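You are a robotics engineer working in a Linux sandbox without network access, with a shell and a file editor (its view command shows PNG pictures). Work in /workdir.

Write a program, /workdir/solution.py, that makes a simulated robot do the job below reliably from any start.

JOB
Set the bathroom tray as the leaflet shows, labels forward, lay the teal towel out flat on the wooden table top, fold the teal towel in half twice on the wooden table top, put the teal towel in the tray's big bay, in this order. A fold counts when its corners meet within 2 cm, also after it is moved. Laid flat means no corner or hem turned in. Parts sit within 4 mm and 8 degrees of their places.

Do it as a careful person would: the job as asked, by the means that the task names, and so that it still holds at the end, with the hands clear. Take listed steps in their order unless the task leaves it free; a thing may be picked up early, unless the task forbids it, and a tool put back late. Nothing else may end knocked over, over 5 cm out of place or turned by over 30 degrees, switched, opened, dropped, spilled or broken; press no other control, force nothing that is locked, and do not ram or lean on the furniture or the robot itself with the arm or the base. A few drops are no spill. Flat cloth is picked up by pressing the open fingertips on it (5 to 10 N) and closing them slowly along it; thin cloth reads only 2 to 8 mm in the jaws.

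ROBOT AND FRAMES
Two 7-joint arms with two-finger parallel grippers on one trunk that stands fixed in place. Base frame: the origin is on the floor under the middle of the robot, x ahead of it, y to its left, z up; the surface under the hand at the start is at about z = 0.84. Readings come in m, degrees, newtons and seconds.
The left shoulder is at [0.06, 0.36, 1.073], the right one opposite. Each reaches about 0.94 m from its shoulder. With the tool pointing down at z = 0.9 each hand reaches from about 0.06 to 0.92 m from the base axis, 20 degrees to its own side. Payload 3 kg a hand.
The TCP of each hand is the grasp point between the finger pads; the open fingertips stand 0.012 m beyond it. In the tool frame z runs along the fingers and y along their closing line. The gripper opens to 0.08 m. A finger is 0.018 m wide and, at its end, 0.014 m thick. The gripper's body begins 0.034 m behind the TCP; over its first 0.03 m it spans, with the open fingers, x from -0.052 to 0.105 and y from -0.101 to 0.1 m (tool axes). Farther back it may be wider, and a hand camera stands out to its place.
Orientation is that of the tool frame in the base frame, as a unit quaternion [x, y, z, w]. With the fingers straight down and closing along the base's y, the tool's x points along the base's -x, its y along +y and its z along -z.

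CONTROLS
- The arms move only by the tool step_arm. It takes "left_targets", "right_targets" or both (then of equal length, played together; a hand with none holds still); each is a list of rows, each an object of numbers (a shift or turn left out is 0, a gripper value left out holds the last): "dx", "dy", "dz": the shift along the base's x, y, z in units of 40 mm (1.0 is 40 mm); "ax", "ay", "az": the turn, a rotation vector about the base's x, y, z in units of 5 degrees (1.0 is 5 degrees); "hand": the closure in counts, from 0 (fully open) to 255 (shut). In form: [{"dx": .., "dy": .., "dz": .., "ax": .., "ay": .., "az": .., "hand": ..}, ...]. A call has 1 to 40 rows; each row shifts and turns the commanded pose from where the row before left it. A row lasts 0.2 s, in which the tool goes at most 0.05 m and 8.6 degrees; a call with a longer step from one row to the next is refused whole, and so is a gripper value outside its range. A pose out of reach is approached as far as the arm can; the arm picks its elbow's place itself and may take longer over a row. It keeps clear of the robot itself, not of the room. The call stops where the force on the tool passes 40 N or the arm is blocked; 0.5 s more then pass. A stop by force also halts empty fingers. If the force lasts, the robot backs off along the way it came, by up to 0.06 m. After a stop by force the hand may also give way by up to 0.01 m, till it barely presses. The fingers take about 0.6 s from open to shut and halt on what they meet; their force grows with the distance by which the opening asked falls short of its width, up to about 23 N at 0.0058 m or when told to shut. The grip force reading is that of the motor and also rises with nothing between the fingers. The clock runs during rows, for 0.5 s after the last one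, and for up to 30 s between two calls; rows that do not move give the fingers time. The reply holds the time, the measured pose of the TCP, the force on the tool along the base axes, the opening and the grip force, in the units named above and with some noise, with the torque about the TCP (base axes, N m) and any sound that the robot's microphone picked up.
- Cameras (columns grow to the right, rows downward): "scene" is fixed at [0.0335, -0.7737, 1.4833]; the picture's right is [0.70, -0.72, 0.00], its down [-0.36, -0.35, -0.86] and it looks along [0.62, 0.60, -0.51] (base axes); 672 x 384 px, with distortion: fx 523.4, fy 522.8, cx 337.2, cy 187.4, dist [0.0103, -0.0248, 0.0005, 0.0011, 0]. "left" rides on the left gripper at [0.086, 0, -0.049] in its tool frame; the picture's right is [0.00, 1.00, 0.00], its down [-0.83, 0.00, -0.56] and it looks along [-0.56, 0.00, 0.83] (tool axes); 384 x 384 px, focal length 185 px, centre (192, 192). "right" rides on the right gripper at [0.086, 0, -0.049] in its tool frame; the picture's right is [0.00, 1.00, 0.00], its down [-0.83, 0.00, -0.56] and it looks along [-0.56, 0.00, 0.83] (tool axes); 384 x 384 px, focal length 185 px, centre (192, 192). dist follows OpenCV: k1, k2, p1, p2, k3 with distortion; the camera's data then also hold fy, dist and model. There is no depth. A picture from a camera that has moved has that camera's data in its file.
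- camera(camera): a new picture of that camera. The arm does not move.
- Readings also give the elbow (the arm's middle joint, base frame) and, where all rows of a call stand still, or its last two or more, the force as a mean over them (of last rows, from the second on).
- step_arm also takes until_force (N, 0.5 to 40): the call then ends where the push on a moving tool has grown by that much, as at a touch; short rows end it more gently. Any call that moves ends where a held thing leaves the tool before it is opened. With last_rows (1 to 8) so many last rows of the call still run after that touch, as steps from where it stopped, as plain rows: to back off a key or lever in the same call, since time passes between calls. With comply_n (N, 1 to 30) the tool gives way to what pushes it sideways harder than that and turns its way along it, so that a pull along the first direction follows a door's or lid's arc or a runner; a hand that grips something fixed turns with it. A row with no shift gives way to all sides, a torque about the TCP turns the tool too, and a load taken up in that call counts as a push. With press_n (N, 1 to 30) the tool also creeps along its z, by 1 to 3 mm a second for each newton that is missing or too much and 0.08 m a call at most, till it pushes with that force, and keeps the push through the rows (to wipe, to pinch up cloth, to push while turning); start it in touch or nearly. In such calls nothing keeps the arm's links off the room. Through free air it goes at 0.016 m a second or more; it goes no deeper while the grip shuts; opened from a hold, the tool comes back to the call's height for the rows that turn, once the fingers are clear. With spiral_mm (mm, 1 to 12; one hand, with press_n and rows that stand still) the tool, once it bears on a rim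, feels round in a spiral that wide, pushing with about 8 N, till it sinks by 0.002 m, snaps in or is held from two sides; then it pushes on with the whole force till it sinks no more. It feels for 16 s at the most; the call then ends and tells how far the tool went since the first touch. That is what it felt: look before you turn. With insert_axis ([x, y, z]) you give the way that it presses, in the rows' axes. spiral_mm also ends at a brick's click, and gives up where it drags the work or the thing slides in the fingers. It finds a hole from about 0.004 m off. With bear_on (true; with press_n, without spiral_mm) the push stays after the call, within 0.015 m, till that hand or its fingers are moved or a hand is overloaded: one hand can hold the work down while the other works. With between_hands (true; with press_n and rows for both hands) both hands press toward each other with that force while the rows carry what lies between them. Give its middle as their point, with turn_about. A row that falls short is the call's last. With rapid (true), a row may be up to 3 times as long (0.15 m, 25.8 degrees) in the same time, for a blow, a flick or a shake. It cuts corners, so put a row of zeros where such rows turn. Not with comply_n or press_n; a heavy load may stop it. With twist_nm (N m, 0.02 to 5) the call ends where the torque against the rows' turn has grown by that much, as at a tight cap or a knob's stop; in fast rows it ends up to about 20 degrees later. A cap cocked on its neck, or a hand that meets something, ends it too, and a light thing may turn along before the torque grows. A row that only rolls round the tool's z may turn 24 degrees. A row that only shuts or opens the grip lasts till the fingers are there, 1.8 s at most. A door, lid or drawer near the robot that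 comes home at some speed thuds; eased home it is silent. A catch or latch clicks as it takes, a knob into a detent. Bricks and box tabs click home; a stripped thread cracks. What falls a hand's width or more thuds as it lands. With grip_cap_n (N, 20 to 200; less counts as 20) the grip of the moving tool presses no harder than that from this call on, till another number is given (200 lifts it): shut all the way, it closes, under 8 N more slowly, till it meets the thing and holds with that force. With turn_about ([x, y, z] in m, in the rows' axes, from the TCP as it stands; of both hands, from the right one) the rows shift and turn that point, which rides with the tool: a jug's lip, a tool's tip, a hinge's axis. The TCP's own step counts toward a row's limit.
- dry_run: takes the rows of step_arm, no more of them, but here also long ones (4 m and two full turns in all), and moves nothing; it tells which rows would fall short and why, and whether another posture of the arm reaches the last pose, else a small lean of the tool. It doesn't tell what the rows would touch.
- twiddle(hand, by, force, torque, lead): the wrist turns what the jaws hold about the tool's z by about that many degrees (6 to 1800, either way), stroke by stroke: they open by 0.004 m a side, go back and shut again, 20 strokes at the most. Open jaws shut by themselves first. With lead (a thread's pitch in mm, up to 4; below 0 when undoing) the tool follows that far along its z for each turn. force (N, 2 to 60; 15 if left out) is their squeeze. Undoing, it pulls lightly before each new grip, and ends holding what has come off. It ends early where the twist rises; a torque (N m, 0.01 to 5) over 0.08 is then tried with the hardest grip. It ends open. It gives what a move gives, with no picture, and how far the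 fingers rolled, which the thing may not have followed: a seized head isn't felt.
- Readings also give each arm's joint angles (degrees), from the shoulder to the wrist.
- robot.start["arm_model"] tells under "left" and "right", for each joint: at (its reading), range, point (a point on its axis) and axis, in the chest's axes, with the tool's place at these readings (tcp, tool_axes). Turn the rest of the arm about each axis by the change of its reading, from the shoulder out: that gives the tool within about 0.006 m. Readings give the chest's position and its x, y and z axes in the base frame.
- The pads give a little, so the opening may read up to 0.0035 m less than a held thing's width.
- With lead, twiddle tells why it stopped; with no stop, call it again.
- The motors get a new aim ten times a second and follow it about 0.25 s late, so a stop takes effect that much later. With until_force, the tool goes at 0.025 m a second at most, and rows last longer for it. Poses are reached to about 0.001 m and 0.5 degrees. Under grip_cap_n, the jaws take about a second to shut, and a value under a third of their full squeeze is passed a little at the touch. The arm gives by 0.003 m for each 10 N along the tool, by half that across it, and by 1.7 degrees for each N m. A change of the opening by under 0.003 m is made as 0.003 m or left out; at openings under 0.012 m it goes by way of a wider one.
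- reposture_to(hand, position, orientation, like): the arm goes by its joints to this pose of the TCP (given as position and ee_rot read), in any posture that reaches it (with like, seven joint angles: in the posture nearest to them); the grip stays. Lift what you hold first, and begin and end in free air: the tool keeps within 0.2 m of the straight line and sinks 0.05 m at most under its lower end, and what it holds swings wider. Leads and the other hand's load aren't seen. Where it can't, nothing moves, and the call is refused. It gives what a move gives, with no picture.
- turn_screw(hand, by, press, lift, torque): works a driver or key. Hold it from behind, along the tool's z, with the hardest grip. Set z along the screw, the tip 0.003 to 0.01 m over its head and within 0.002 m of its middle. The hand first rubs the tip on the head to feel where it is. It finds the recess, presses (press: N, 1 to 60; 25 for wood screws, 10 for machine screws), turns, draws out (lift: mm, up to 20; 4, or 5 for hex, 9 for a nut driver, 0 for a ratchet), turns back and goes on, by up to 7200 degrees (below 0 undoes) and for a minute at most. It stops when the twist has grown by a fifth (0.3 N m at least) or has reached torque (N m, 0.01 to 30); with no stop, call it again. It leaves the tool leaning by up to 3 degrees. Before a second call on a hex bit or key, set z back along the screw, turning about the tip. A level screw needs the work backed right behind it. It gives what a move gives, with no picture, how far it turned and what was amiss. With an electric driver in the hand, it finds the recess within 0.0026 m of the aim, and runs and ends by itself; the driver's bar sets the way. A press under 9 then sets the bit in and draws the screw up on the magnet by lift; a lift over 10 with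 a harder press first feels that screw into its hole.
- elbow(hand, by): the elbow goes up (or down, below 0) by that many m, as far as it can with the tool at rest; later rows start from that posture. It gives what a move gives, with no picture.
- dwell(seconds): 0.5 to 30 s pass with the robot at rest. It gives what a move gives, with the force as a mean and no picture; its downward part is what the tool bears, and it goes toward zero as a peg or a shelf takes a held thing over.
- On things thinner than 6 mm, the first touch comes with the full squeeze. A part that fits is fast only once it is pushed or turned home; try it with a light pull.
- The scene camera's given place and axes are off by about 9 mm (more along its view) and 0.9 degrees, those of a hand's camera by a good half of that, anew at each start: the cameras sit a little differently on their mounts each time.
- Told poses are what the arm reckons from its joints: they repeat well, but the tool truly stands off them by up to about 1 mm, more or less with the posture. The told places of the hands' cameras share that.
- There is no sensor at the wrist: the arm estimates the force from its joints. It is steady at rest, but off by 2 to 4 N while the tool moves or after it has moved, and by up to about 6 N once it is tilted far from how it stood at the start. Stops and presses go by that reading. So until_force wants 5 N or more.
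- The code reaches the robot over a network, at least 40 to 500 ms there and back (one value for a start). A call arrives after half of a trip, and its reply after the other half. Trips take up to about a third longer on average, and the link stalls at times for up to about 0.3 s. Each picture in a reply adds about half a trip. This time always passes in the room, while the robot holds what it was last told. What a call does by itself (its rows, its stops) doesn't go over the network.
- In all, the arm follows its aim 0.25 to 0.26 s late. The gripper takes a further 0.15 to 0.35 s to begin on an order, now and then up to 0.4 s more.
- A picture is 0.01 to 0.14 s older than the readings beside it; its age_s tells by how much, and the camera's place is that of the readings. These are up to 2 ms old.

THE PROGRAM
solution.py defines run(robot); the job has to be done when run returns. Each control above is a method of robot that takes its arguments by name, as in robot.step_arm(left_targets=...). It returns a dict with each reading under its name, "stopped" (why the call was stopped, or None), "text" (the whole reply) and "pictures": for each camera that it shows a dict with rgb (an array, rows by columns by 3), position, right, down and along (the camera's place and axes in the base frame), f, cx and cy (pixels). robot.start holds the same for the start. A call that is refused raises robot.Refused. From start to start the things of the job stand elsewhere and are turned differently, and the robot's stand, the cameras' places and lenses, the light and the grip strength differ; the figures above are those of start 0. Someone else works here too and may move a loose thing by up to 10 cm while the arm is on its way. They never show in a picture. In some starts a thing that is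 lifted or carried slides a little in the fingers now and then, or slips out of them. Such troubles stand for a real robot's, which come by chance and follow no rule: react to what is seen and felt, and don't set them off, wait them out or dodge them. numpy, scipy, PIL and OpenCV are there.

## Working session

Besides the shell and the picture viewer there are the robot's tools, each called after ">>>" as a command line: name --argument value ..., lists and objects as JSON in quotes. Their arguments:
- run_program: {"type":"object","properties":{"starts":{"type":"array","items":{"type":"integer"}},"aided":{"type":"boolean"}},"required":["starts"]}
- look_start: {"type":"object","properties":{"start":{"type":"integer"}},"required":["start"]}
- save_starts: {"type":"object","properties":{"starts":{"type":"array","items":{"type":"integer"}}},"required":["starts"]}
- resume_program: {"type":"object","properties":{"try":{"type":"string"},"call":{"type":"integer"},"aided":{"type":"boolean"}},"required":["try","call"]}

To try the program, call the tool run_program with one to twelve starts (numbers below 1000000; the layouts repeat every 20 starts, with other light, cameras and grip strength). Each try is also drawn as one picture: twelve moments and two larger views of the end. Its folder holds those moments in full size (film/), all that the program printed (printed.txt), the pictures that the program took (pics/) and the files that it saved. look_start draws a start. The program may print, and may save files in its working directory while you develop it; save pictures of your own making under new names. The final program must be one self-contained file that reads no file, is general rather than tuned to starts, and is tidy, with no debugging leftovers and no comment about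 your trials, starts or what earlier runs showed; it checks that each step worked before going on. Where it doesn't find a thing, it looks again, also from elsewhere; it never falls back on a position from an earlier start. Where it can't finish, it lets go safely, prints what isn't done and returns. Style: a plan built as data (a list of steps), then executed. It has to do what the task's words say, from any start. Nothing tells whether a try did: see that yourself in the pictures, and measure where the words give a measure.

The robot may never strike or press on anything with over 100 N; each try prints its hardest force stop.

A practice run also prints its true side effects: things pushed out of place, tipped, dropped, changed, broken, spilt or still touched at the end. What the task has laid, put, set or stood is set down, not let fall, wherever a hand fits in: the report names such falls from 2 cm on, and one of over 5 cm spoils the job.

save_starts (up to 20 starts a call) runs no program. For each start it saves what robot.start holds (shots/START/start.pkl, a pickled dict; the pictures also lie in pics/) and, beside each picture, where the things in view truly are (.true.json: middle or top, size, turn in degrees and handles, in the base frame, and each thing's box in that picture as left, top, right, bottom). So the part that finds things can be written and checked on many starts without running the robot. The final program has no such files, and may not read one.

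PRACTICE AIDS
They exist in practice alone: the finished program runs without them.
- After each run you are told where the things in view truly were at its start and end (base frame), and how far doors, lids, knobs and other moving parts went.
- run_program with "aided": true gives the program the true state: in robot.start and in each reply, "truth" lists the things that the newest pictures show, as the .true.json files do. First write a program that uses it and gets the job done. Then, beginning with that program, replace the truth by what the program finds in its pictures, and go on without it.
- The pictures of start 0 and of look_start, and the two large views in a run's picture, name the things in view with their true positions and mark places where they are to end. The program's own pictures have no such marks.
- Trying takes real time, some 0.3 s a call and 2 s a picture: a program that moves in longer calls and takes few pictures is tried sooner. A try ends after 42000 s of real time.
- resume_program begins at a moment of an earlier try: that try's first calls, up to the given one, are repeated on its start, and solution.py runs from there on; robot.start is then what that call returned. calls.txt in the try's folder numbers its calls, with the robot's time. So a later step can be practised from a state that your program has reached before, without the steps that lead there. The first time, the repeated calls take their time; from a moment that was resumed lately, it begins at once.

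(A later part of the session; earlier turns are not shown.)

```bash
cd /workdir; cat dev/towel.py
```

```text
# The towel when it lies flat, folded once, folded twice and in the bay.
FLAT = Shape(TOWEL_LENGTH, TOWEL_WIDTH, 0.004, 0.022)
STRIP = Shape(0.413, 0.144, 0.011, 0.019)
PACKET = Shape(0.203, 0.146, 0.016, 0.017)
STOWED = Shape(0.204, 0.145, 0.02, 0.026)
SHOULDER_ROOM = 0.28
# How far inside the far corners the first fold ends, along their hem and across it. It leaves the upper layer short,
# because that layer gains on the lower one in the second fold.
FIRST_FOLD_ENDS = {"left": (0.059, 0.0385), "right": (0.047, 0.0295)}
# The ways of the hands: how far along, and how high over the table.
DRAG_ARC = ((0.04, 0.395), (0.13, 0.375), (0.20, 0.335), (0.28, 0.27), (0.33, 0.21))
LAY_ARC = ((-0.036, 0.3), (-0.036, 0.225), (0.055, 0.222), (0.125, 0.2), (0.195, 0.155), (0.25, 0.09), (0.28, 0.027))
# The same, by shares of the whole way.
FIRST_FOLD_ARC = ((0.1, 0.06), (0.45, 0.135), (0.6, 0.13), (0.9, 0.06), (1.0, 0.03))
SECOND_FOLD_ARC = ((0.08, 0.06), (0.42, 0.17), (0.6, 0.165), (0.9, 0.08), (1.0, 0.045))
# The ways with the folded towel: how far toward its fold, and how high.
LIFT_ARC = ((0.01, 0.06), (0.03, 0.1), (0.1, 0.18), (0.13, 0.26))
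STOW_ARC = ((0.22, 0.25), (0.22, 0.18), (0.15, 0.16), (0.1, 0.11), (0.06, 0.055), (0.04, 0.034), (0.0, 0.032))
# It is drawn this far past the bay's middle, and swings this far in behind the hand.
STOW_LEAD, STOW_SWING = 0.008, 0.01


@dataclass(frozen=True)
class Bite:
    """How the fingers take so many layers of the towel at a hem."""
    depth: float  # of the inner finger from the hem
    gap: float  # of the outer finger from the hem
    step: float  # how much higher the inner finger stands
    skim: int  # for how many eighths of its stroke the outer finger stays down on the table
    press: float
    thinnest: float  # the least opening at which they hold all the layers


ONE_LAYER = Bite(0.038, 0.012, 0.0, 0, 8.0, 0.0022)
TWO_LAYERS = Bite(0.047, 0.007, 0.007, 4, 11.0, 0.0068)
FOUR_LAYERS = Bite(0.07, 0.004, 0.0178, 3, 18.0, 0.0118)


@dataclass
class Pinch:
    """Where the open fingers are pressed on the cloth, which may lie higher by the doubt. A ploughing pinch keeps its inner finger still."""
    pose: np.ndarray
    opening: float
    plough: np.ndarray = None
    bite: Bite = ONE_LAYER
    doubt: float = 0.0

    def rows(self):
        """The rows in which the fingers come to bear and shut, with the lower one skimming the table till it has reached the cloth."""
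        steps = 4 if self.plough is None else 8
        stroke, slope, rows = self.opening / steps, abs(tool_axes(self.pose)[2, 1]), [{}] * (1 + round(self.doubt / 0.002))
        for k in range(1, steps + 1):
            shift = np.array([0.0, 0.0, -slope / 2]) if self.plough is None else self.plough / 2 - (0.0, 0.0, slope * (k <= self.bite.skim))
            rows.append(Arms.row(self.pose, shifted(self.pose, *(shift * stroke))) | {"hand": counts(self.opening - k * stroke)})
        return [*rows, {}, {}]


@dataclass
class Grasp:
    """How both hands take the towel: their pinches and the corners by which these are aimed."""
    pinches: dict
    tips: dict
    twist: float = 0.0  # of the left hand against the line between the tips
    short: bool = False  # whether that line is a short hem


def on_table(p, opening):
    """The pose at which the open fingertips stand about this place, the lower one just over the table."""
    across, closing, along = tool_axes(p).T
    depth = FINGERTIP * abs(along[2]) + 0.009 * abs(across[2]) + (opening / 2 + 0.01) * abs(closing[2])
    return shifted(p, *(-FINGERTIP * along[:2]), TABLE + 0.0032 + depth - p[2])


def corner_pinch(hand, corner, sense, yaw, lean=0.0):
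    """A pinch across the hem that runs ahead of the corner (sense 1) or behind it (-1), at about this yaw."""
    along = corner.ahead if sense > 0 else corner.behind
    narrow = np.clip(corner.ahead @ corner.behind, 0.0, 0.5)
    xy = corner.xy + (0.026 + 0.02 * narrow) * along + (0.013 - 0.005 * narrow) * sense * left_of(along)
    p = pose(xy, TABLE + 0.02, yaw + wrap(heading(along) - yaw, 180.0), lean * along)
    for _ in range(12):
        if np.linalg.norm((backed(in_reach(hand, p), 0.207)[:3] - SHOULDER[other_than(hand)])[:2]) < SHOULDER_ROOM:
            p[4:] -= along * np.sign(along[0])
    return Pinch(on_table(in_reach(hand, p), 0.047), 0.047)


def top_pinch(hand, xy, yaw):
    """A pinch with both fingers on the cloth, which takes only its top layer."""
    return Pinch(on_table(in_reach(hand, pose(xy, TABLE + 0.02, yaw)), 0.04), 0.04, doubt=0.02)


def hem_pinch(hand, hem, inward, yaw, bite):
    """A pinch with one finger on the table outside the hem and the other on top of the layers."""
    opening = bite.depth + bite.gap
    tilt = math.degrees(math.asin(bite.step / (opening + 0.014)))
    p = on_table(in_reach(hand, pose(hem + inward * (bite.depth - bite.gap) / 2, TABLE + 0.02, yaw, inward * tilt)), opening)
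    closing = tool_axes(p)[:, 1]
    return Pinch(p, opening, closing * np.sign(closing[:2] @ inward), bite)


def hem_grasp(left, right, sense, short):
    """The grasp on the corners of a hem. The left hand pinches across the long hem, which it holds to the end, if it can do so upright."""
    direction, twist = heading(right.xy - left.xy), 90.0 * short
    pinches = {"left": corner_pinch("left", left, -sense if short else sense, direction + twist),
               "right": corner_pinch("right", right, -sense, direction + 180.0, 18.0 * short)}
    if short and abs(tool_axes(pinches["left"].pose)[2, 1]) > 0.1:
        pinches["left"], twist = corner_pinch("left", left, sense, direction, 18.0), 0.0
    return Grasp(pinches, {"left": left.xy, "right": right.xy}, twist, short)


def top_grasp(cloth, left, right):
    """The grasp on the top layer just inside any two tips."""
    direction = heading(right.xy - left.xy)
    return Grasp({"left": top_pinch("left", cloth.spot_near(left.xy), direction),
                  "right": top_pinch("right", cloth.spot_near(right.xy), direction + 180.0)}, {})


def arc(hand, start, end, shape):
    """Poses from one to the other at the heights of the shape."""
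    return [in_reach(hand, pose(p, TABLE + z, p[3], p[4:])) for p, z in ((start + (end - start) * t, z) for t, z in shape)]


class TowelFolder:
    """Lays the towel out beside the tray, with its long side across the robot, folds it and puts it in the bay."""

    def __init__(self, arms, eyes, setter):
        self.arms, self.eyes, self.setter = arms, eyes, setter
        self.front = None
        self.view = None
        self.twists = {}
        self.misses = self.tows = 0

    # Seeing

    @property
    def side(self):
        """The y of the tray's side that faces the towel."""
        return placed(solid((TRAY_OUTLINE, 0.0)), self.setter.tray)[:, 1].min()

    def cloth(self, shape=FLAT):
        """The towel in the newest view from above, taken to be as high as this shape."""
        x = self.setter.tray[0]
        return Cloth(self.view, Chart((x - 0.3, self.side - 0.75), (x + 0.28, self.side + 0.22), 0.0015), TABLE + shape.height)

    def look(self, over=None):
        """Clears the hands and looks down on the towel, from other places too till all of it is in sight."""
        x, self.view = self.setter.tray[0], None
        over = np.array([x + 0.06, self.side - 0.24]) if over is None else over
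        for _ in range(3):
            self.rise()
            at = (min(over[0] + 0.044, x + 0.17), over[1])
            self.arms.travel({"left": REST["left"], "right": in_reach("right", pose(at, 1.16, 0.0, LOOK_DOWN))}, opening=0.08, rest=1)
            self.view = self.eyes.look("right")
            cloth = self.cloth()
            if cloth.is_whole:
                break
            over = np.array([cloth.outline[:, 0].max() - 0.07, cloth.middle[1]])
        if self.front is None:
            self.front = cloth.table_front()

    def close_look(self, hand, xy, radius):
        return Cloth(self.eyes.look(hand), Chart(xy - radius - 0.06, xy + radius + 0.06, 0.001), TABLE + FLAT.height)

    def is_over_table(self, xy):
        return self.front + 0.008 < xy[0] < self.front + 0.35 and xy[1] < self.side - 0.015

    def tips(self, shape):
        """The towel's corners: near left, near right, far right and far left."""
        return np.array([corner.xy for corner in self.cloth(shape).quad()])

    def lies(self, shape):
        return self.view is not None and self.cloth(shape).has_shape(shape) and all(map(self.is_over_table, self.tips(shape)))

    def lies_flat(self):
        """Whether the towel lies flat, and where the hands can get at its corners to fold it."""
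        if not self.lies(FLAT):
            return False
        near_left, near_right, _, far_left = self.tips(FLAT)
        return (np.linalg.norm(far_left - SHOULDER["left"][:2]) < 0.94 and far_left[1] < self.side - 0.025
                and abs(heading(near_right - near_left) + 90.0) < 20.0)

    def lies_stowed(self):
        if self.view is None:
            return False
        bay, cloth = placed(solid((BAY_OUTLINE, 0.0)), self.setter.tray)[:, :2], self.cloth(STOWED)
        return cloth.has_shape(STOWED) and min(depth_inside(bay, xy) for xy in cloth.outline) > -0.009

    def off_tray(self, pinch):
        """The pose of the pinch, shifted if its fingers would graze the tray's side."""
        across, closing, _ = np.abs(tool_axes(pinch.pose)[1])
        over = pinch.pose[1] + closing * (pinch.opening / 2 + 0.024) + across * 0.011 - self.side
        return shifted(pinch.pose, dy=-over) if 0.0 < over < 0.02 else pinch.pose

    def has_room(self, hand, pinch):
        """Whether the hand can get to this pinch without meeting the table, the tray or the leaflet behind the towel."""
        p, table = self.off_tray(pinch), block((self.front + 0.5, self.side, TABLE - 0.1, 0.0), (1.0, 2.0, 0.1))
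        leaflet = block((self.front + 0.53, self.side - 0.385, TABLE, 0.0), (0.2, 0.44, 0.11))
        return (p[0] > self.front + 0.015 and np.linalg.norm(p[4:]) < 36.0 and reachable(hand, p) and pose_clearance(p, HAND_BODY, [table]) > 0.003
                and pose_clearance(p, hand_points(pinch.opening), [leaflet, *self.setter.blocks()]) > 0.002)

    # Handling

    def rise(self, hands=HANDS):
        low = {hand: self.arms.pose(hand) for hand in hands if self.arms.pose(hand)[2] < 0.99}
        if low:
            self.arms.move({hand: in_reach(hand, shifted(p, max(0.3 - p[0], 0.0), 0.0, 1.02 - p[2])) for hand, p in low.items()})

    def hover(self, pinches):
        """Brings the open hands over their pinches."""
        ways = {hand: [in_reach(hand, shifted(pinch.pose, dz=z)) for z in (0.17, 0.06)] for hand, pinch in pinches.items()}
        self.arms.travel(ways, opening=next(iter(pinches.values())).opening, rest=1)
        for hand, way in ways.items():
            self.arms.check(hand, way[-1])

    def aim(self, pinches, tips):
        """Hovers, and shifts each pinch by as much as its corner turns out to lie elsewhere."""
        self.hover(pinches)
        for hand, tip in tips.items():
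            pinches[hand].pose[:2] += self.close_look(hand, tip, 0.015).tip_offset(tip)

    def take_end(self, tip, hem, inward, bite):
        """The right hand pinches all layers of the folded towel near this tip, with one finger just outside the outermost."""
        pinch = hem_pinch("right", hem, inward, wrap(heading(inward) + 90.0, 180.0), bite)
        self.hover({"right": pinch})
        cloth = self.close_look("right", hem, 0.04)
        cloth.tip_offset(tip)
        shift = inward * cloth.hem_offset(hem, inward)
        pinch.pose[:2] += shift
        self.pinch({"right": pinch})
        return hem + shift

    def pinch(self, pinches):
        """Presses the fingertips on the cloth and closes them slowly."""
        bite = next(iter(pinches.values())).bite
        starts = {hand: backed(self.off_tray(pinch), pinch.doubt) for hand, pinch in pinches.items()}
        self.arms.move({hand: [shifted(start, dz=0.025), start] for hand, start in starts.items()}, step=0.025)
        try:
            self.arms.play({hand: pinch.rows() for hand, pinch in pinches.items()}, press_n=bite.press)
        except Setback:
            # A pleat that slips between the closing fingers ends the call early.
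            self.arms.grip(pinches, (0.0, 0.0))
        self.check_held(pinches, bite.thinnest)

    def check_held(self, hands, thinnest):
        for hand in hands:
            if not thinnest <= self.arms.width(hand) <= 0.03:
                raise Setback(f"the {hand} hand does not hold the towel as it should")

    def carry(self, ways, bite=ONE_LAYER, step=0.03):
        """Moves the hands with the towel, which thins a little in the fingers as it hangs."""
        for _ in range(3):
            self.arms.move(ways, step=step)
            self.check_held(ways, 0.8 * bite.thinnest)
            misses = np.max([[self.arms.miss(hand, p)[0] for p in way] for hand, way in ways.items()], 0)
            if misses[-1] <= 0.015:
                return
            for hand in ways:
                self.arms.call("elbow", hand=hand, by=0.1)
            ways = {hand: way[np.argmin(misses):] for hand, way in ways.items()}
        raise Setback("the hands fell short with the towel")

    def release(self, goals, opening):
        """Opens the hands on their way to these poses, so that they stroke the cloth toward its hem and not back from it."""
        ways = {hand: np.linspace(self.arms.pose(hand), goal, 7) for hand, goal in goals.items()}
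        self.arms.grip(goals, max(*map(self.arms.width, goals), 0.006) + 0.006)
        self.arms.play({hand: [Arms.row(a, b) | {"hand": counts(opening * share)} for a, b, share in zip(way, way[1:], (0.5, 0.7, 0.9, 1, 1, 1))]
                        for hand, way in ways.items()})

    def span(self, xy, z, direction, length, inward=0.0, back=0.0):
        """The poses in which the hands hold a hem that runs from the left one, at xy, in this direction."""
        along = towards(direction)
        return tuple(in_reach(hand, pose(xy + along * length * (hand == "right"), z, direction + self.twists[hand],
                                         SIDE[hand] * inward * along - (back, 0.0))) for hand in HANDS)

    def carry_hem(self, spans, step=0.03):
        self.carry(dict(zip(HANDS, zip(*spans))), step=step)

    def hem_in_hand(self):
        """The direction and the distance from the left hand to the right one."""
        reach = (self.arms.pose("right") - self.arms.pose("left"))[:2]
        return heading(reach), np.linalg.norm(reach)

    # Laying flat

    def grasps(self, by_hems):
        """The grasps that the hands have room for: those on hems first, if they are wanted, then those on any two tips far apart."""
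        cloth = self.cloth()
        is_open = cloth.area > 0.7 * TOWEL_LENGTH * TOWEL_WIDTH
        pairs = [(flaw, *order) for flaw, first, second in cloth.tip_pairs() for order in ((first, second, 1), (second, first, -1))
                 if self.is_over_table(first.xy) and self.is_over_table(second.xy)]
        hems, others = [], []
        for flaw, left, right, sense in pairs:
            direction, chord = heading(right.xy - left.xy), np.linalg.norm(right.xy - left.xy)
            short = chord < TOWEL_WIDTH + 0.025
            if by_hems and flaw < 3.9 and chord > 0.235 and -140.0 < direction < 10.0 and (short or is_open):
                hems.append(hem_grasp(left, right, sense, short))
            if chord > 0.29 and abs(direction + 90.0) < 45.0:
                others.append((flaw / 2 + abs(chord - 0.405) / 0.02, len(others), top_grasp(cloth, left, right)))
        return (grasp for grasp in (*hems, *(other[-1] for other in sorted(others))) if all(map(self.has_room, HANDS, grasp.pinches.values())))

    def take(self, grasp):
        for hand in HANDS:
            self.arms.straighten(hand, ELBOW_OUT)
        self.twists = {"left": grasp.twist, "right": 180.0}
        self.aim(grasp.pinches, grasp.tips)
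        self.pinch(grasp.pinches)

    def take_corner(self, expected):
        """The right hand looks for a corner near this place and pinches it, while the left one keeps its hold; tells at which yaw."""
        for radius in (0.09, 0.11, 0.13):
            try:
                self.arms.travel({"right": pose(expected - (0.0, 0.09), 1.05, 45.0)}, opening=0.08, rest=1)
                corners = self.close_look("right", expected, radius).corners()
                for corner, (sense, yaw) in itertools.product(corners, ((1, 0.0), (-1, 90.0))):
                    pinch = corner_pinch("right", corner, sense, yaw)
                    if np.linalg.norm(corner.xy - expected) < radius and self.has_room("right", pinch):
                        self.aim({"right": pinch}, {"right": corner.xy})
                        self.pinch({"right": pinch})
                        return yaw
            except Setback:
                self.arms.grip(["right"], 0.05)
                self.arms.move({"right": shifted(self.arms.pose("right"), dz=0.06)})
        raise Setback("the towel's far corner could not be taken")

    def drag_open(self):
        """With a short hem in the hands: draws the towel out toward the robot and gives the right hand its far left corner."""
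        gathered = 0.022 * (self.twists["left"] != 0.0)
        y = self.side - 0.08 - gathered
        far = min(self.front + 0.36, SHOULDER["left"][0] + math.sqrt(0.88 ** 2 - (y - SHOULDER["left"][1]) ** 2))
        length = TOWEL_WIDTH - 0.057 - gathered / 3

        def at(back, z, direction=-88.0):
            return self.span(np.array([far - back, y]), TABLE + z, direction, length, 15.0)

        direction, held = self.hem_in_hand()
        lifted = self.span(self.arms.pose("left")[:2] + 0.03 * left_of(towards(direction)), 1.0, direction, held, 18.0)
        self.carry_hem([lifted, at(0.12, 0.44, -75.0), at(0.03, 0.44, -85.0)], step=0.04)
        self.carry_hem([at(0.0, 0.43)], step=0.008)
        backs, heights = np.transpose(DRAG_ARC)
        last = far - max(self.front + 0.03, 0.315)
        brush = [at(back, np.interp(back, backs, heights)) for back in (*backs[backs < last - 0.01], last)]
        self.carry_hem([*brush, at(last, 0.05)])
        self.arms.grip(["right"], 0.05)
        self.arms.move({"left": pose((max(far - 0.41, 0.2), y + 0.02), TABLE + 0.025, self.arms.pose("left")[3], (0.0, -15.0)),
                        "right": shifted(self.arms.pose("right"), 0.02, -0.02, 0.06)})
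        self.twists = {"left": self.twists["left"] - 90.0, "right": self.take_corner(np.array([far - 0.09, y + 0.03 + gathered]))}

    def hang_and_lay(self):
        """With a long hem in the hands: hangs the towel over the table's front, draws the hem taut and lays it away."""
        left, right = self.arms.pose("left"), self.arms.pose("right")
        direction, held = self.hem_in_hand()
        hang = np.array([self.front + 0.008, self.side - 0.058])

        def at(x, z, length):
            return self.span(hang + (x, 0.0), TABLE + z, -90.0, length, back=max(0.343 - hang[0] - x, 0.0) * 320)

        if direction > -45.0:
            yaw, ahead = self.twists["right"], shifted(left, max(0.28 - left[0], 0.0), 0.0, 0.02)
            lift = [(left, pose(right[:2] - (0.0, 0.03), 0.98, yaw - 10.0)), (ahead, pose(ahead[:2] + min(held, 0.28) * towards(-45.0), 1.05, yaw - 45.0))]
        else:
            lift = [self.span(np.array([max(left[0] - 0.03, 0.35), left[1]]), 1.0, max(direction, -90.0), min(held, 0.33))]
        turning = self.span(np.array([max(hang[0], 0.36), hang[1]]), 1.18, -70.0, min(held, 0.29))
        self.carry_hem([*lift, turning, at(0.0, 0.34, min(held, 0.30))], step=0.045)
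        self.arms.touch({"right": at(0.0, 0.34, 0.38)[1]}, 7, step=0.01)
        length = self.hem_in_hand()[1] - 0.008
        self.carry_hem([at(x, z, length) for x, z in LAY_ARC])
        beyond = {hand: in_reach(hand, shifted(self.arms.pose(hand), 0.04, SIDE[hand] * 0.01)) for hand in HANDS}
        self.release({hand: shifted(on_table(p, 0.04), dz=0.004) for hand, p in beyond.items()}, 0.04)

    def tow(self):
        """Where no two tips can be taken: draws the towel along the table by one, so that it falls open another way."""
        cloth = self.cloth()
        tips = sorted((corner.xy for corner in cloth.corners()), key=lambda xy: xy[1] - xy[0] / 2)
        spots = [cloth.spot_near((np.clip(x, self.front + 0.04, self.front + 0.32), y)) for x, y in (*tips, cloth.middle)]
        pinches = [pinch for xy in spots if self.has_room("right", pinch := top_pinch("right", xy, 90.0))]
        if not pinches:
            raise Setback("the towel lies where it cannot be taken")
        pinch, self.tows = {"right": pinches[self.tows % len(pinches)]}, self.tows + 1
        self.hover(pinch)
        self.pinch(pinch)
        self.trail("right")

    def trail(self, hand):
        """Lifts the tip that the hand holds, trails the towel across the table from it and lets go."""
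        here = self.arms.pose(hand)
        ends = [(0.16, 0.03), (0.14, 0.46)] if hand == "right" else [(0.3, 0.22), (0.05, 0.05)]
        start, end = (pose((self.front + x, self.side - y), 0.0, here[3]) for x, y in ends)
        way = arc(hand, start, end, ((0.0, 0.44), (0.35, 0.36), (0.75, 0.2), (1.0, 0.03)))
        self.arms.move({hand: [shifted(here, max(0.3 - here[0], 0.0), 0.0, 0.03), *way]}, step=0.03)
        self.arms.grip([hand], 0.05)

    def lay_flat(self):
        """Lifts the towel and lays it out till it is flat; after misses in a row it is taken in other ways."""
        for _ in range(6):
            if self.view is None:
                self.look()
            if self.lies_flat():
                self.tows = 0
                return
            grasp = next(self.grasps(by_hems=self.misses % 4 < 2), None) if self.misses % 4 < 3 else None
            self.misses += 1
            if grasp:
                self.take(grasp)
                if grasp.short:
                    self.drag_open()
                self.hang_and_lay()
            else:
                self.tow()
            self.misses = 0
            self.look()

    # Folding

    def fold_once(self):
        """Both hands take the near corners over to the far ones."""
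        near_left, near_right, far_right, far_left = self.tips(FLAT)
        along, far_along = unit(near_right - near_left), unit(far_right - far_left)
        tips = {"left": near_left, "right": near_right}
        pinches = {hand: hem_pinch(hand, tip + SIDE[hand] * 0.05 * along, left_of(along), heading(along) + 180.0 * (hand == "right"), ONE_LAYER)
                   for hand, tip in tips.items()}
        self.aim(pinches, tips)
        self.pinch(pinches)
        ways = {}
        for hand, corner in zip(HANDS, (far_left, far_right)):
            start, (inset, short) = self.arms.pose(hand), FIRST_FOLD_ENDS[hand]
            end = corner + SIDE[hand] * inset * far_along - short * left_of(far_along)
            ways[hand] = arc(hand, start, pose(end, 0.0, start[3]), FIRST_FOLD_ARC)
        self.carry(ways)
        self.arms.grip(HANDS, 0.05)
        self.look((far_left + far_right) / 2 - 0.034 * left_of(far_along))

    def fold_twice(self):
        """The right hand takes the strip's left end over to its right end."""
        near_left, _, far_right, far_left = self.tips(STRIP)
        along = unit(far_right - far_left)
        self.take_end(far_left, far_left + 0.05 * unit(near_left - far_left), along, TWO_LAYERS)
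        start = self.arms.pose("right")
        end = pose(far_right - 0.0515 * along - 0.047 * left_of(along), 0.0, start[3])
        self.carry({"right": arc("right", start, end, SECOND_FOLD_ARC)}, TWO_LAYERS)
        self.arms.grip(["right"], 0.06)
        # The open fingers pass on over the end, so that it cannot stay rolled back.
        self.arms.move({"right": shifted(self.arms.pose("right"), *(0.07 * along))}, step=0.014)
        self.look(end[:2] - 0.04 * along)

    def stow(self):
        """Lifts the folded towel by its open end and draws it over the tray's rim into the bay, which pulls all its layers taut."""
        near_left, near_right, far_right, far_left = tips = self.tips(PACKET)
        inward, across = unit(near_left + far_left - near_right - far_right), unit(near_right - far_right)
        hems, cloth = [far_right + distance * across for distance in (0.052, 0.06, 0.07)], self.cloth(PACKET)
        hem = next((xy for xy in hems if cloth.is_bare(xy - 0.022 * inward, 0.012)), hems[-1])
        hem = self.take_end(far_right, hem, inward, FOUR_LAYERS)
        start, bay = self.arms.pose("right"), self.setter.on_tray((*BAY_OUTLINE.mean(0), TRAY_FLOOR, 180.0))
        turn = wrap(bay[3] - heading(inward))
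        end = bay[:2] + turned(hem + (FOUR_LAYERS.depth - STOW_LEAD) * inward + STOW_SWING * across - tips.mean(0), turn)
        lift = [pose(start[:2] + back * inward, TABLE + z, start[3]) for back, z in LIFT_ARC]
        lay = [pose(end + back * towards(bay[3]), bay[2] + z, start[3] + turn) for back, z in STOW_ARC]
        self.arms.move({"right": lift[0]}, step=0.03)
        if self.arms.width("right") < FOUR_LAYERS.thinnest:
            self.release({"right": pose(start[:2] - 0.036 * inward, TABLE + 0.038, start[3])}, 0.05)
            raise Setback("a layer slipped from the fingers")
        self.carry({"right": lift[1:] + lay[:1]}, FOUR_LAYERS)
        self.carry({"right": lay[1:]}, FOUR_LAYERS, step=0.015)
        self.release({"right": shifted(lay[-1], *(-0.036 * towards(bay[3])))}, 0.05)
        self.look(bay[:2])

    def let_go(self):
        """After a setback: sets down on the table what the hands still hold of the towel, and looks at it."""
        holding = [hand for hand in HANDS if 0.0015 < self.arms.width(hand) < 0.025]
        if any(self.arms.pose(hand)[2] > TABLE + 0.07 or self.arms.pose(hand)[0] < self.front for hand in holding):
            hand, other = holding[-1], other_than(holding[-1])
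            self.arms.grip([other], 0.05)
            self.rise([other])
            self.setter.go(other, REST[other], 0.05)
            self.trail(hand)
        self.arms.grip(HANDS, 0.06)
        self.look()
```

```bash
cd /workdir; cat dev/core.py dev/main.py dev/cloth.py
```

```text
import itertools
import math
from dataclasses import dataclass
from functools import partial
from typing import Callable

import cv2
import numpy as np
from scipy import ndimage, optimize
from scipy.sparse import csgraph
from scipy.spatial.transform import Rotation

HANDS = ("left", "right")
SHOULDER = {"left": np.array([0.06, 0.36, 1.073]), "right": np.array([0.06, -0.36, 1.073])}
SIDE = {"left": 1.0, "right": -1.0}
TOOL_DOWN = np.diag([-1.0, 1.0, -1.0])
TABLE = 0.84
FINGERTIP = 0.012
WRIST_REACH = 0.705
ELBOW_UP = [-26.0, -45.0, 0.0, 142.0, 0.0, 83.0, -36.0]
ELBOW_OUT = [25.0, -57.0, -35.0, 141.0, -27.0, 92.0, -6.0]


class Setback(Exception):
    """A step did not work out; it may be tried again."""


def other_than(hand):
    return HANDS[hand == "left"]


def unit(v):
    v = np.asarray(v, float)
    return v / max(np.linalg.norm(v), 1e-12)


def heading(v):
    return math.degrees(math.atan2(v[1], v[0]))


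def towards(degrees):
    return np.array([math.cos(math.radians(degrees)), math.sin(math.radians(degrees))])


def left_of(v):
    return np.array([-v[1], v[0]])


def wrap(angle, period=360.0):
    return (angle + period / 2) % period - period / 2


def turned(v, degrees):
    """The plane vector or vectors v, turned about the origin."""
    c, s = towards(degrees)
    return np.asarray(v, float) @ np.array([[c, s], [-s, c]])


def pose(xy, z, yaw, lean=(0.0, 0.0)):
    """A tool pose: the TCP, the way its camera faces, and the way and degrees its fingers lean."""
    return np.array([xy[0], xy[1], z, yaw, lean[0], lean[1]], float)


def shifted(p, dx=0.0, dy=0.0, dz=0.0):
    return p + np.array([dx, dy, dz, 0, 0, 0])


def leaning(lean):
    """The turn that swings the lower end of an upright thing this way, by so many degrees."""
    return Rotation.from_rotvec([lean[1], -lean[0], 0.0], degrees=True).as_matrix()


def tool_axes(p):
    return leaning(p[4:]) @ Rotation.from_euler("z", p[3], degrees=True).as_matrix() @ TOOL_DOWN


def pose_of(place, axes, about):
    """The pose of a tool with these axes, with its yaw within half a turn of the given one."""
    lean = unit(axes[:2, 2]) * math.degrees(math.acos(np.clip(-axes[2, 2], -1, 1)))
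    return pose(place, place[2], about + wrap(heading(leaning(-lean) @ -axes[:, 0]) - about), lean)


def bearing(hand, xy):
    return heading(np.asarray(xy[:2]) - SHOULDER[hand][:2])


def wrist_angles(hand, p):
    """About what the last two joints read at this pose with the elbow up: the wrist's bend, and its turn (-209 to 119)."""
    axes = tool_axes(p)
    along, centre = axes[:, 2], p[:3] - 0.207 * axes[:, 2] - SHOULDER[hand]
    forearm, outward = np.r_[unit(centre[:2]), 0.0], np.zeros(3)
    for _ in range(5):
        outward = unit(outward + unit(forearm - forearm @ along * along))
        wrist = centre - 0.088 * outward
        span = np.linalg.norm(wrist)
        slope = math.asin(wrist[2] / span) - math.acos(min((span ** 2 + 0.0476) / (0.7856 * span), 1.0)) - 0.2116
        forearm = np.r_[unit(wrist[:2]) * math.cos(slope), math.sin(slope)]
    upright = SIDE[hand] * (p[3] - bearing(hand, p))
    turn = SIDE[hand] * heading(-outward @ axes)
    return math.degrees(math.acos(forearm @ along)), upright + wrap(turn - upright)


def easy_yaw(hand, xy, yaw, period=360.0):
    """The equivalent of the yaw that is nearest to the middle of the wrist's range."""
    middle = bearing(hand, xy) - 45.0 * SIDE[hand]
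    return middle + wrap(yaw - middle, period)


def wrist_distance(hand, p):
    along = tool_axes(p)[:, 2]
    v = p[:3] - 0.207 * along - SHOULDER[hand]
    axial = v @ along
    return math.hypot(math.sqrt(max(v @ v - axial * axial, 0.0)) - 0.088, axial)


def in_reach(hand, p):
    """The pose, leaning away from the shoulder as far as is needed to reach it."""
    p = p.copy()
    for _ in range(70):
        if wrist_distance(hand, p) <= WRIST_REACH:
            break
        p[4:] += towards(bearing(hand, p))
    return p


def counts(opening):
    return float(np.clip(255.0 * (1.0 - opening / 0.08), 0.0, 255.0))


class Arms:
    """Moves the two arms along straight lines between poses and keeps the newest readings."""

    def __init__(self, robot):
        self.robot = robot
        self.now = robot.start

    def call(self, control, **arguments):
        try:
            reply = getattr(self.robot, control)(**arguments)
        except self.robot.Refused as refusal:
            raise Setback(f"{control} was refused: {refusal}") from refusal
        if "left_position" in reply:
            self.now = reply
        return reply

    def axes(self, hand):
        return Rotation.from_quat(self.now[hand + "_ee_rot"]).as_matrix()

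    def pose(self, hand):
        place = self.now[hand + "_position"]
        return pose_of(place, self.axes(hand), bearing(hand, place) + SIDE[hand] * self.now[hand + "_joint angles"][6])

    def width(self, hand):
        return self.now[hand + "_width"]

    def push(self, hand):
        return self.now[hand + "_ft_force"][2]

    def move(self, paths, step=0.045, turn=8.0, opening=None, rest=0, **options):
        """Takes each hand through its list of poses; the hands pass their poses together."""
        paths = {h: [self.pose(h)] + list(np.atleast_2d(path)) for h, path in paths.items()}
        rows = {h: [] for h in paths}
        for leg in range(1, len(next(iter(paths.values())))):
            spans = [path[leg] - path[leg - 1] for path in paths.values()]
            need = max(max(np.linalg.norm(s[:3]) / step, np.linalg.norm(s[3:]) / turn) for s in spans)
            for hand, path in paths.items():
                stops = np.linspace(path[leg - 1], path[leg], max(1, math.ceil(need - 1e-6)) + 1)
                rows[hand] += [self.row(a, b) for a, b in zip(stops, stops[1:])]
        for hand_rows in rows.values():
            hand_rows += [{} for _ in range(rest)]
            if opening is not None:
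                hand_rows[0]["hand"] = counts(opening)
        if step > 0.05 or turn > 8.3:
            options["rapid"] = True
        return self.play(rows, **options)

    def travel(self, paths, **options):
        """A brisk move through free air."""
        return self.move(paths, step=0.08, turn=20.0, **options)

    @staticmethod
    def row(a, b):
        turn = Rotation.from_matrix(tool_axes(b) @ tool_axes(a).T).as_rotvec(degrees=True)
        values = np.r_[(b[:3] - a[:3]) / 0.04, turn / 5.0]
        return {key: float(v) for key, v in zip(("dx", "dy", "dz", "ax", "ay", "az"), values)}

    def play(self, rows, **options):
        for first in range(0, len(next(iter(rows.values()))), 40):
            reply = self.call("step_arm", **{h + "_targets": r[first:first + 40] for h, r in rows.items()}, **options)
            if reply["stopped"]:
                if "left the tool" in reply["stopped"] or "until_force" not in options:
                    raise Setback(reply["stopped"])
                break
        return reply

    def touch(self, paths, force, step=0.004):
        """Moves slowly till the push on the hand has grown by the force; tells whether it did."""
        return bool(self.move(paths, step=step, until_force=force)["stopped"])

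    def straighten(self, hand, posture):
        """With the hand in free air, brings its arm near to this posture where the elbow has wandered."""
        if abs(self.now[hand + "_joint angles"][0] - posture[0]) > 25.0:
            self.call("reposture_to", hand=hand, position=list(self.now[hand + "_position"]),
                      orientation=list(self.now[hand + "_ee_rot"]), like=posture)

    def grip(self, hands, openings, **options):
        """Takes the fingers through these openings with the arms at rest."""
        return self.play({h: [{"hand": counts(o)} for o in np.atleast_1d(openings)] for h in hands}, **options)

    def miss(self, hand, goal):
        """How far the hand stands from the pose: in m and in degrees."""
        turn = Rotation.from_matrix(tool_axes(goal) @ self.axes(hand).T).magnitude()
        return np.linalg.norm(self.pose(hand)[:3] - goal[:3]), math.degrees(turn)

    def check(self, hand, goal):
        distance, angle = self.miss(hand, goal)
        if distance > 0.008 or angle > 4.0:
            raise Setback(f"the {hand} hand fell short of its goal")


LEAFLET_ORDER = (ORANGE, GREEN, PINK, DISH, SOAP, MUG, COVER)


@dataclass
class Step:
    """A step of the job: how it is done, whether its result holds, and how the hands come free after a setback."""
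    name: str
    do: Callable
    holds: Callable
    recover: Callable
    tries: int


def make_plan(setter, folder):
    return [
        Step("find the tray and its parts", setter.survey, setter.knows_all, setter.let_go, 4),
        *(Step(f"set the {part.name}", partial(setter.set, part), partial(setter.is_seated, part), setter.recover, 5) for part in LEAFLET_ORDER),
        Step("check the tray", partial(setter.check, LEAFLET_ORDER), lambda: setter.checked, setter.recover, 4),
        Step("lay the towel flat", folder.lay_flat, folder.lies_flat, folder.let_go, 8),
        Step("fold the towel once", folder.fold_once, partial(folder.lies, STRIP), folder.let_go, 5),
        Step("fold the towel again", folder.fold_twice, partial(folder.lies, PACKET), folder.let_go, 5),
        Step("put the towel in the bay", folder.stow, folder.lies_stowed, folder.let_go, 5),
    ]


def execute(plan):
    """Does the steps in order and returns those that are left undone.

    After a setback it goes on from the last step whose result still holds."""
    index, shaken = 0, False
    while index < len(plan):
        try:
            if shaken:
                plan[index].recover()
                index, shaken = next((k + 1 for k in range(index, -1, -1) if plan[k].holds()), 0), False
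                continue
            plan[index].do()
            if not plan[index].holds():
                raise Setback("it did not come out right")
            print(f"done: {plan[index].name}")
            index += 1
        except Setback as setback:
            print(f"setback: {plan[index].name}: {setback}")
            plan[index].tries -= 1
            shaken = True
            if plan[index].tries <= 0:
                break
    return plan[index:]


def run(robot):
    arms = Arms(robot)
    eyes = Eyes(arms)
    setter = TraySetter(arms, eyes)
    undone = execute(make_plan(setter, TowelFolder(arms, eyes, setter)))
    for finish in (*(step.recover for step in undone[:1]), setter.park):
        try:
            finish()
        except Setback as setback:
            print(f"setback while clearing the hands: {setback}")
    print("not done: " + ", ".join(step.name for step in undone) if undone else "the job is done")


TOWEL_LENGTH, TOWEL_WIDTH = 0.412, 0.29
OUTLINE_STEP = 0.002


@dataclass
class Corner:
    """A tip of the towel's outline; its flaw tells how little it looks like a flat corner of the cloth."""
    xy: np.ndarray
    ahead: np.ndarray
    behind: np.ndarray
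    index: int
    flaw: float


@dataclass(frozen=True)
class Shape:
    """How the towel should lie: its sides, the height of its outline, and by how much a side may be off."""
    length: float
    width: float
    height: float
    leeway: float


class Cloth:
    """The towel and the table round it, as one view shows them from above."""

    def __init__(self, view, chart, z):
        self.chart = chart
        teal = chart.of(view, view.colour("teal"), z)
        self.seen = np.isfinite(teal)
        self.wood = chart.of(view, view.colour("wood"), TABLE) > 0.5
        self.light = chart.of(view, view.tones[..., 2], z)
        patches = cv2.morphologyEx(np.uint8(teal > 0.5), cv2.MORPH_CLOSE, np.ones((5, 5)))
        contours = cv2.findContours(patches, cv2.RETR_EXTERNAL, cv2.CHAIN_APPROX_NONE)[0]
        contour = max(contours, key=cv2.contourArea, default=None)
        self.area = 0.0 if contour is None else cv2.contourArea(contour) * chart.cell ** 2
        if self.area < 0.0015:
            raise Setback("the towel was not found")
        ring = ndimage.gaussian_filter1d(chart.place(contour[:, 0, ::-1]), 1.5, axis=0, mode="wrap")
        run = np.cumsum(np.linalg.norm(ring - np.roll(ring, 1, 0), axis=1))
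        self.outline = np.array([np.interp(np.arange(0.0, run[-1], OUTLINE_STEP), run, axis, period=run[-1]) for axis in ring.T]).T
        self.inside = chart.mask(self.outline)

    @property
    def middle(self):
        return self.chart.xy[self.inside].mean(0)

    @property
    def is_whole(self):
        """Whether all of the outline was in sight."""
        return not np.any(ndimage.binary_dilation(self.inside, iterations=3) & ~self.seen)

    def near(self, xy, radius):
        return np.linalg.norm(self.chart.xy - xy, axis=2) < radius

    def is_bare(self, xy, radius):
        return self.wood[self.near(xy, radius)].mean() > 0.97

    def table_front(self):
        """The x of the table's front edge."""
        top = (self.wood | self.inside).sum(1) / np.maximum(self.seen.sum(1), 1)
        return self.chart.place((np.argmax(top > 0.5), 0))[0]

    def corner_at(self, index):
        middles, ways, crook = [], [], 0.0
        for sense in (1, -1):
            side = self.outline.take(index + sense * np.arange(4, 21), 0, mode="wrap")
            middles.append(side.mean(0))
            _, spread, axes = np.linalg.svd(side - middles[-1])
            ways.append(axes[0] * np.sign(axes[0] @ (side[-1] - side[0])))
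            crook += spread[1] / math.sqrt(len(side))
        tip = self.outline[index]
        angle = wrap(heading(ways[1]) - heading(ways[0]))
        if 40.0 < angle < 140.0:
            tip = middles[0] + ways[0] * np.linalg.solve(np.c_[ways[0], -ways[1]], middles[1] - middles[0])[0]
        patch = self.near(tip + 0.025 * unit(ways[0] + ways[1]), 0.013) & self.seen
        shading = self.light[patch].std() if patch.any() else 1.0
        flaw = abs(angle - 90.0) / 35 + crook / 0.004 + np.linalg.norm(tip - self.outline[index]) / 0.012 + shading / 0.12
        return Corner(tip, ways[0], ways[1], index, flaw)

    def corners(self):
        """The tips of the outline that are in sight, the likeliest corners first."""
        ahead, behind = (np.roll(self.outline, k, 0) - self.outline for k in (-12, 12))
        bulge = np.sum(ahead[:, ::-1] * [-1, 1] * behind, 1) > 0
        sharp = np.where(bulge, -np.linalg.norm(ahead - behind, axis=1), -1.0)
        tips = np.flatnonzero((sharp == ndimage.maximum_filter1d(sharp, 25, mode="wrap")) & (sharp > -0.043))
        found = [self.corner_at(index) for index in tips if self.seen[self.near(self.outline[index], 0.008)].all()]
        return sorted(found, key=lambda corner: corner.flaw)

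    def tip_pairs(self):
        """The pairs of tips, in their order round the outline, with their flaw: how little they look like the ends of a hem."""
        found = []
        for first, second in itertools.permutations(self.corners(), 2):
            run = (second.index - first.index) % len(self.outline)
            chord = np.linalg.norm(second.xy - first.xy)
            misfit = run * OUTLINE_STEP - chord + abs((TOWEL_WIDTH if chord < TOWEL_WIDTH + 0.025 else TOWEL_LENGTH) - chord)
            if run <= len(self.outline) / 2:
                found.append((first.flaw + second.flaw + misfit / 0.04, first, second))
        return sorted(found, key=lambda pair: pair[0])

    def spot_near(self, xy):
        """The place near this one that lies best inside the outline for both fingers to stand on the cloth."""
        depth = (ndimage.distance_transform_edt(self.inside) * self.chart.cell)[self.inside]
        spots = self.chart.xy[self.inside]
        distance = np.linalg.norm(spots - xy, axis=1)
        return spots[np.argmax(np.minimum(depth, 0.03) - 0.1 * distance - 3.0 * np.maximum(distance - 0.044, 0.0))]

    def quad(self):
        """The corners of a four-sided outline: near left, near right, far right and far left."""
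        turn = wrap(cv2.minAreaRect(np.float32(self.outline * 1000))[2], 90.0)
        return [self.corner_at(int(np.argmax(self.outline @ towards(turn + angle)))) for angle in (135, 225, 315, 45)]

    def has_shape(self, shape):
        """Whether the outline is a rectangle of this size, with no corner or hem turned in or sticking out."""
        tips = np.array([corner.xy for corner in self.quad()])
        sides = np.sort(np.linalg.norm(tips - np.roll(tips, 1, 0), axis=1))
        bow = max(abs(depth_inside(tips, xy)) for xy in self.outline)
        error = np.abs(sides - np.repeat([shape.width, shape.length], 2)).max()
        return error < shape.leeway and bow < 0.018 and self.area > 0.9 * shape.length * shape.width

    def tip_offset(self, xy):
        """How far from this place the tip lies that was seen there; none for a tip too blunt to be told again."""
        if np.linalg.norm(self.outline - xy, axis=1).min() > 0.02:
            raise Setback("the towel's corner is not where it should be")
        offsets = (corner.xy - xy for corner in self.corners())
        return next((offset for offset in offsets if np.linalg.norm(offset) < 0.015), np.zeros(2))

    def hem_offset(self, xy, inward):
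        """How far inward of this place the outline passes."""
        along, aside = ((self.outline - xy) @ np.c_[inward, left_of(inward)]).T
        near = along[(np.abs(aside) < 0.012) & (np.abs(along) < 0.03)]
        if not len(near):
            raise Setback("the towel's hem is not where it should be")
        return near.min()
```

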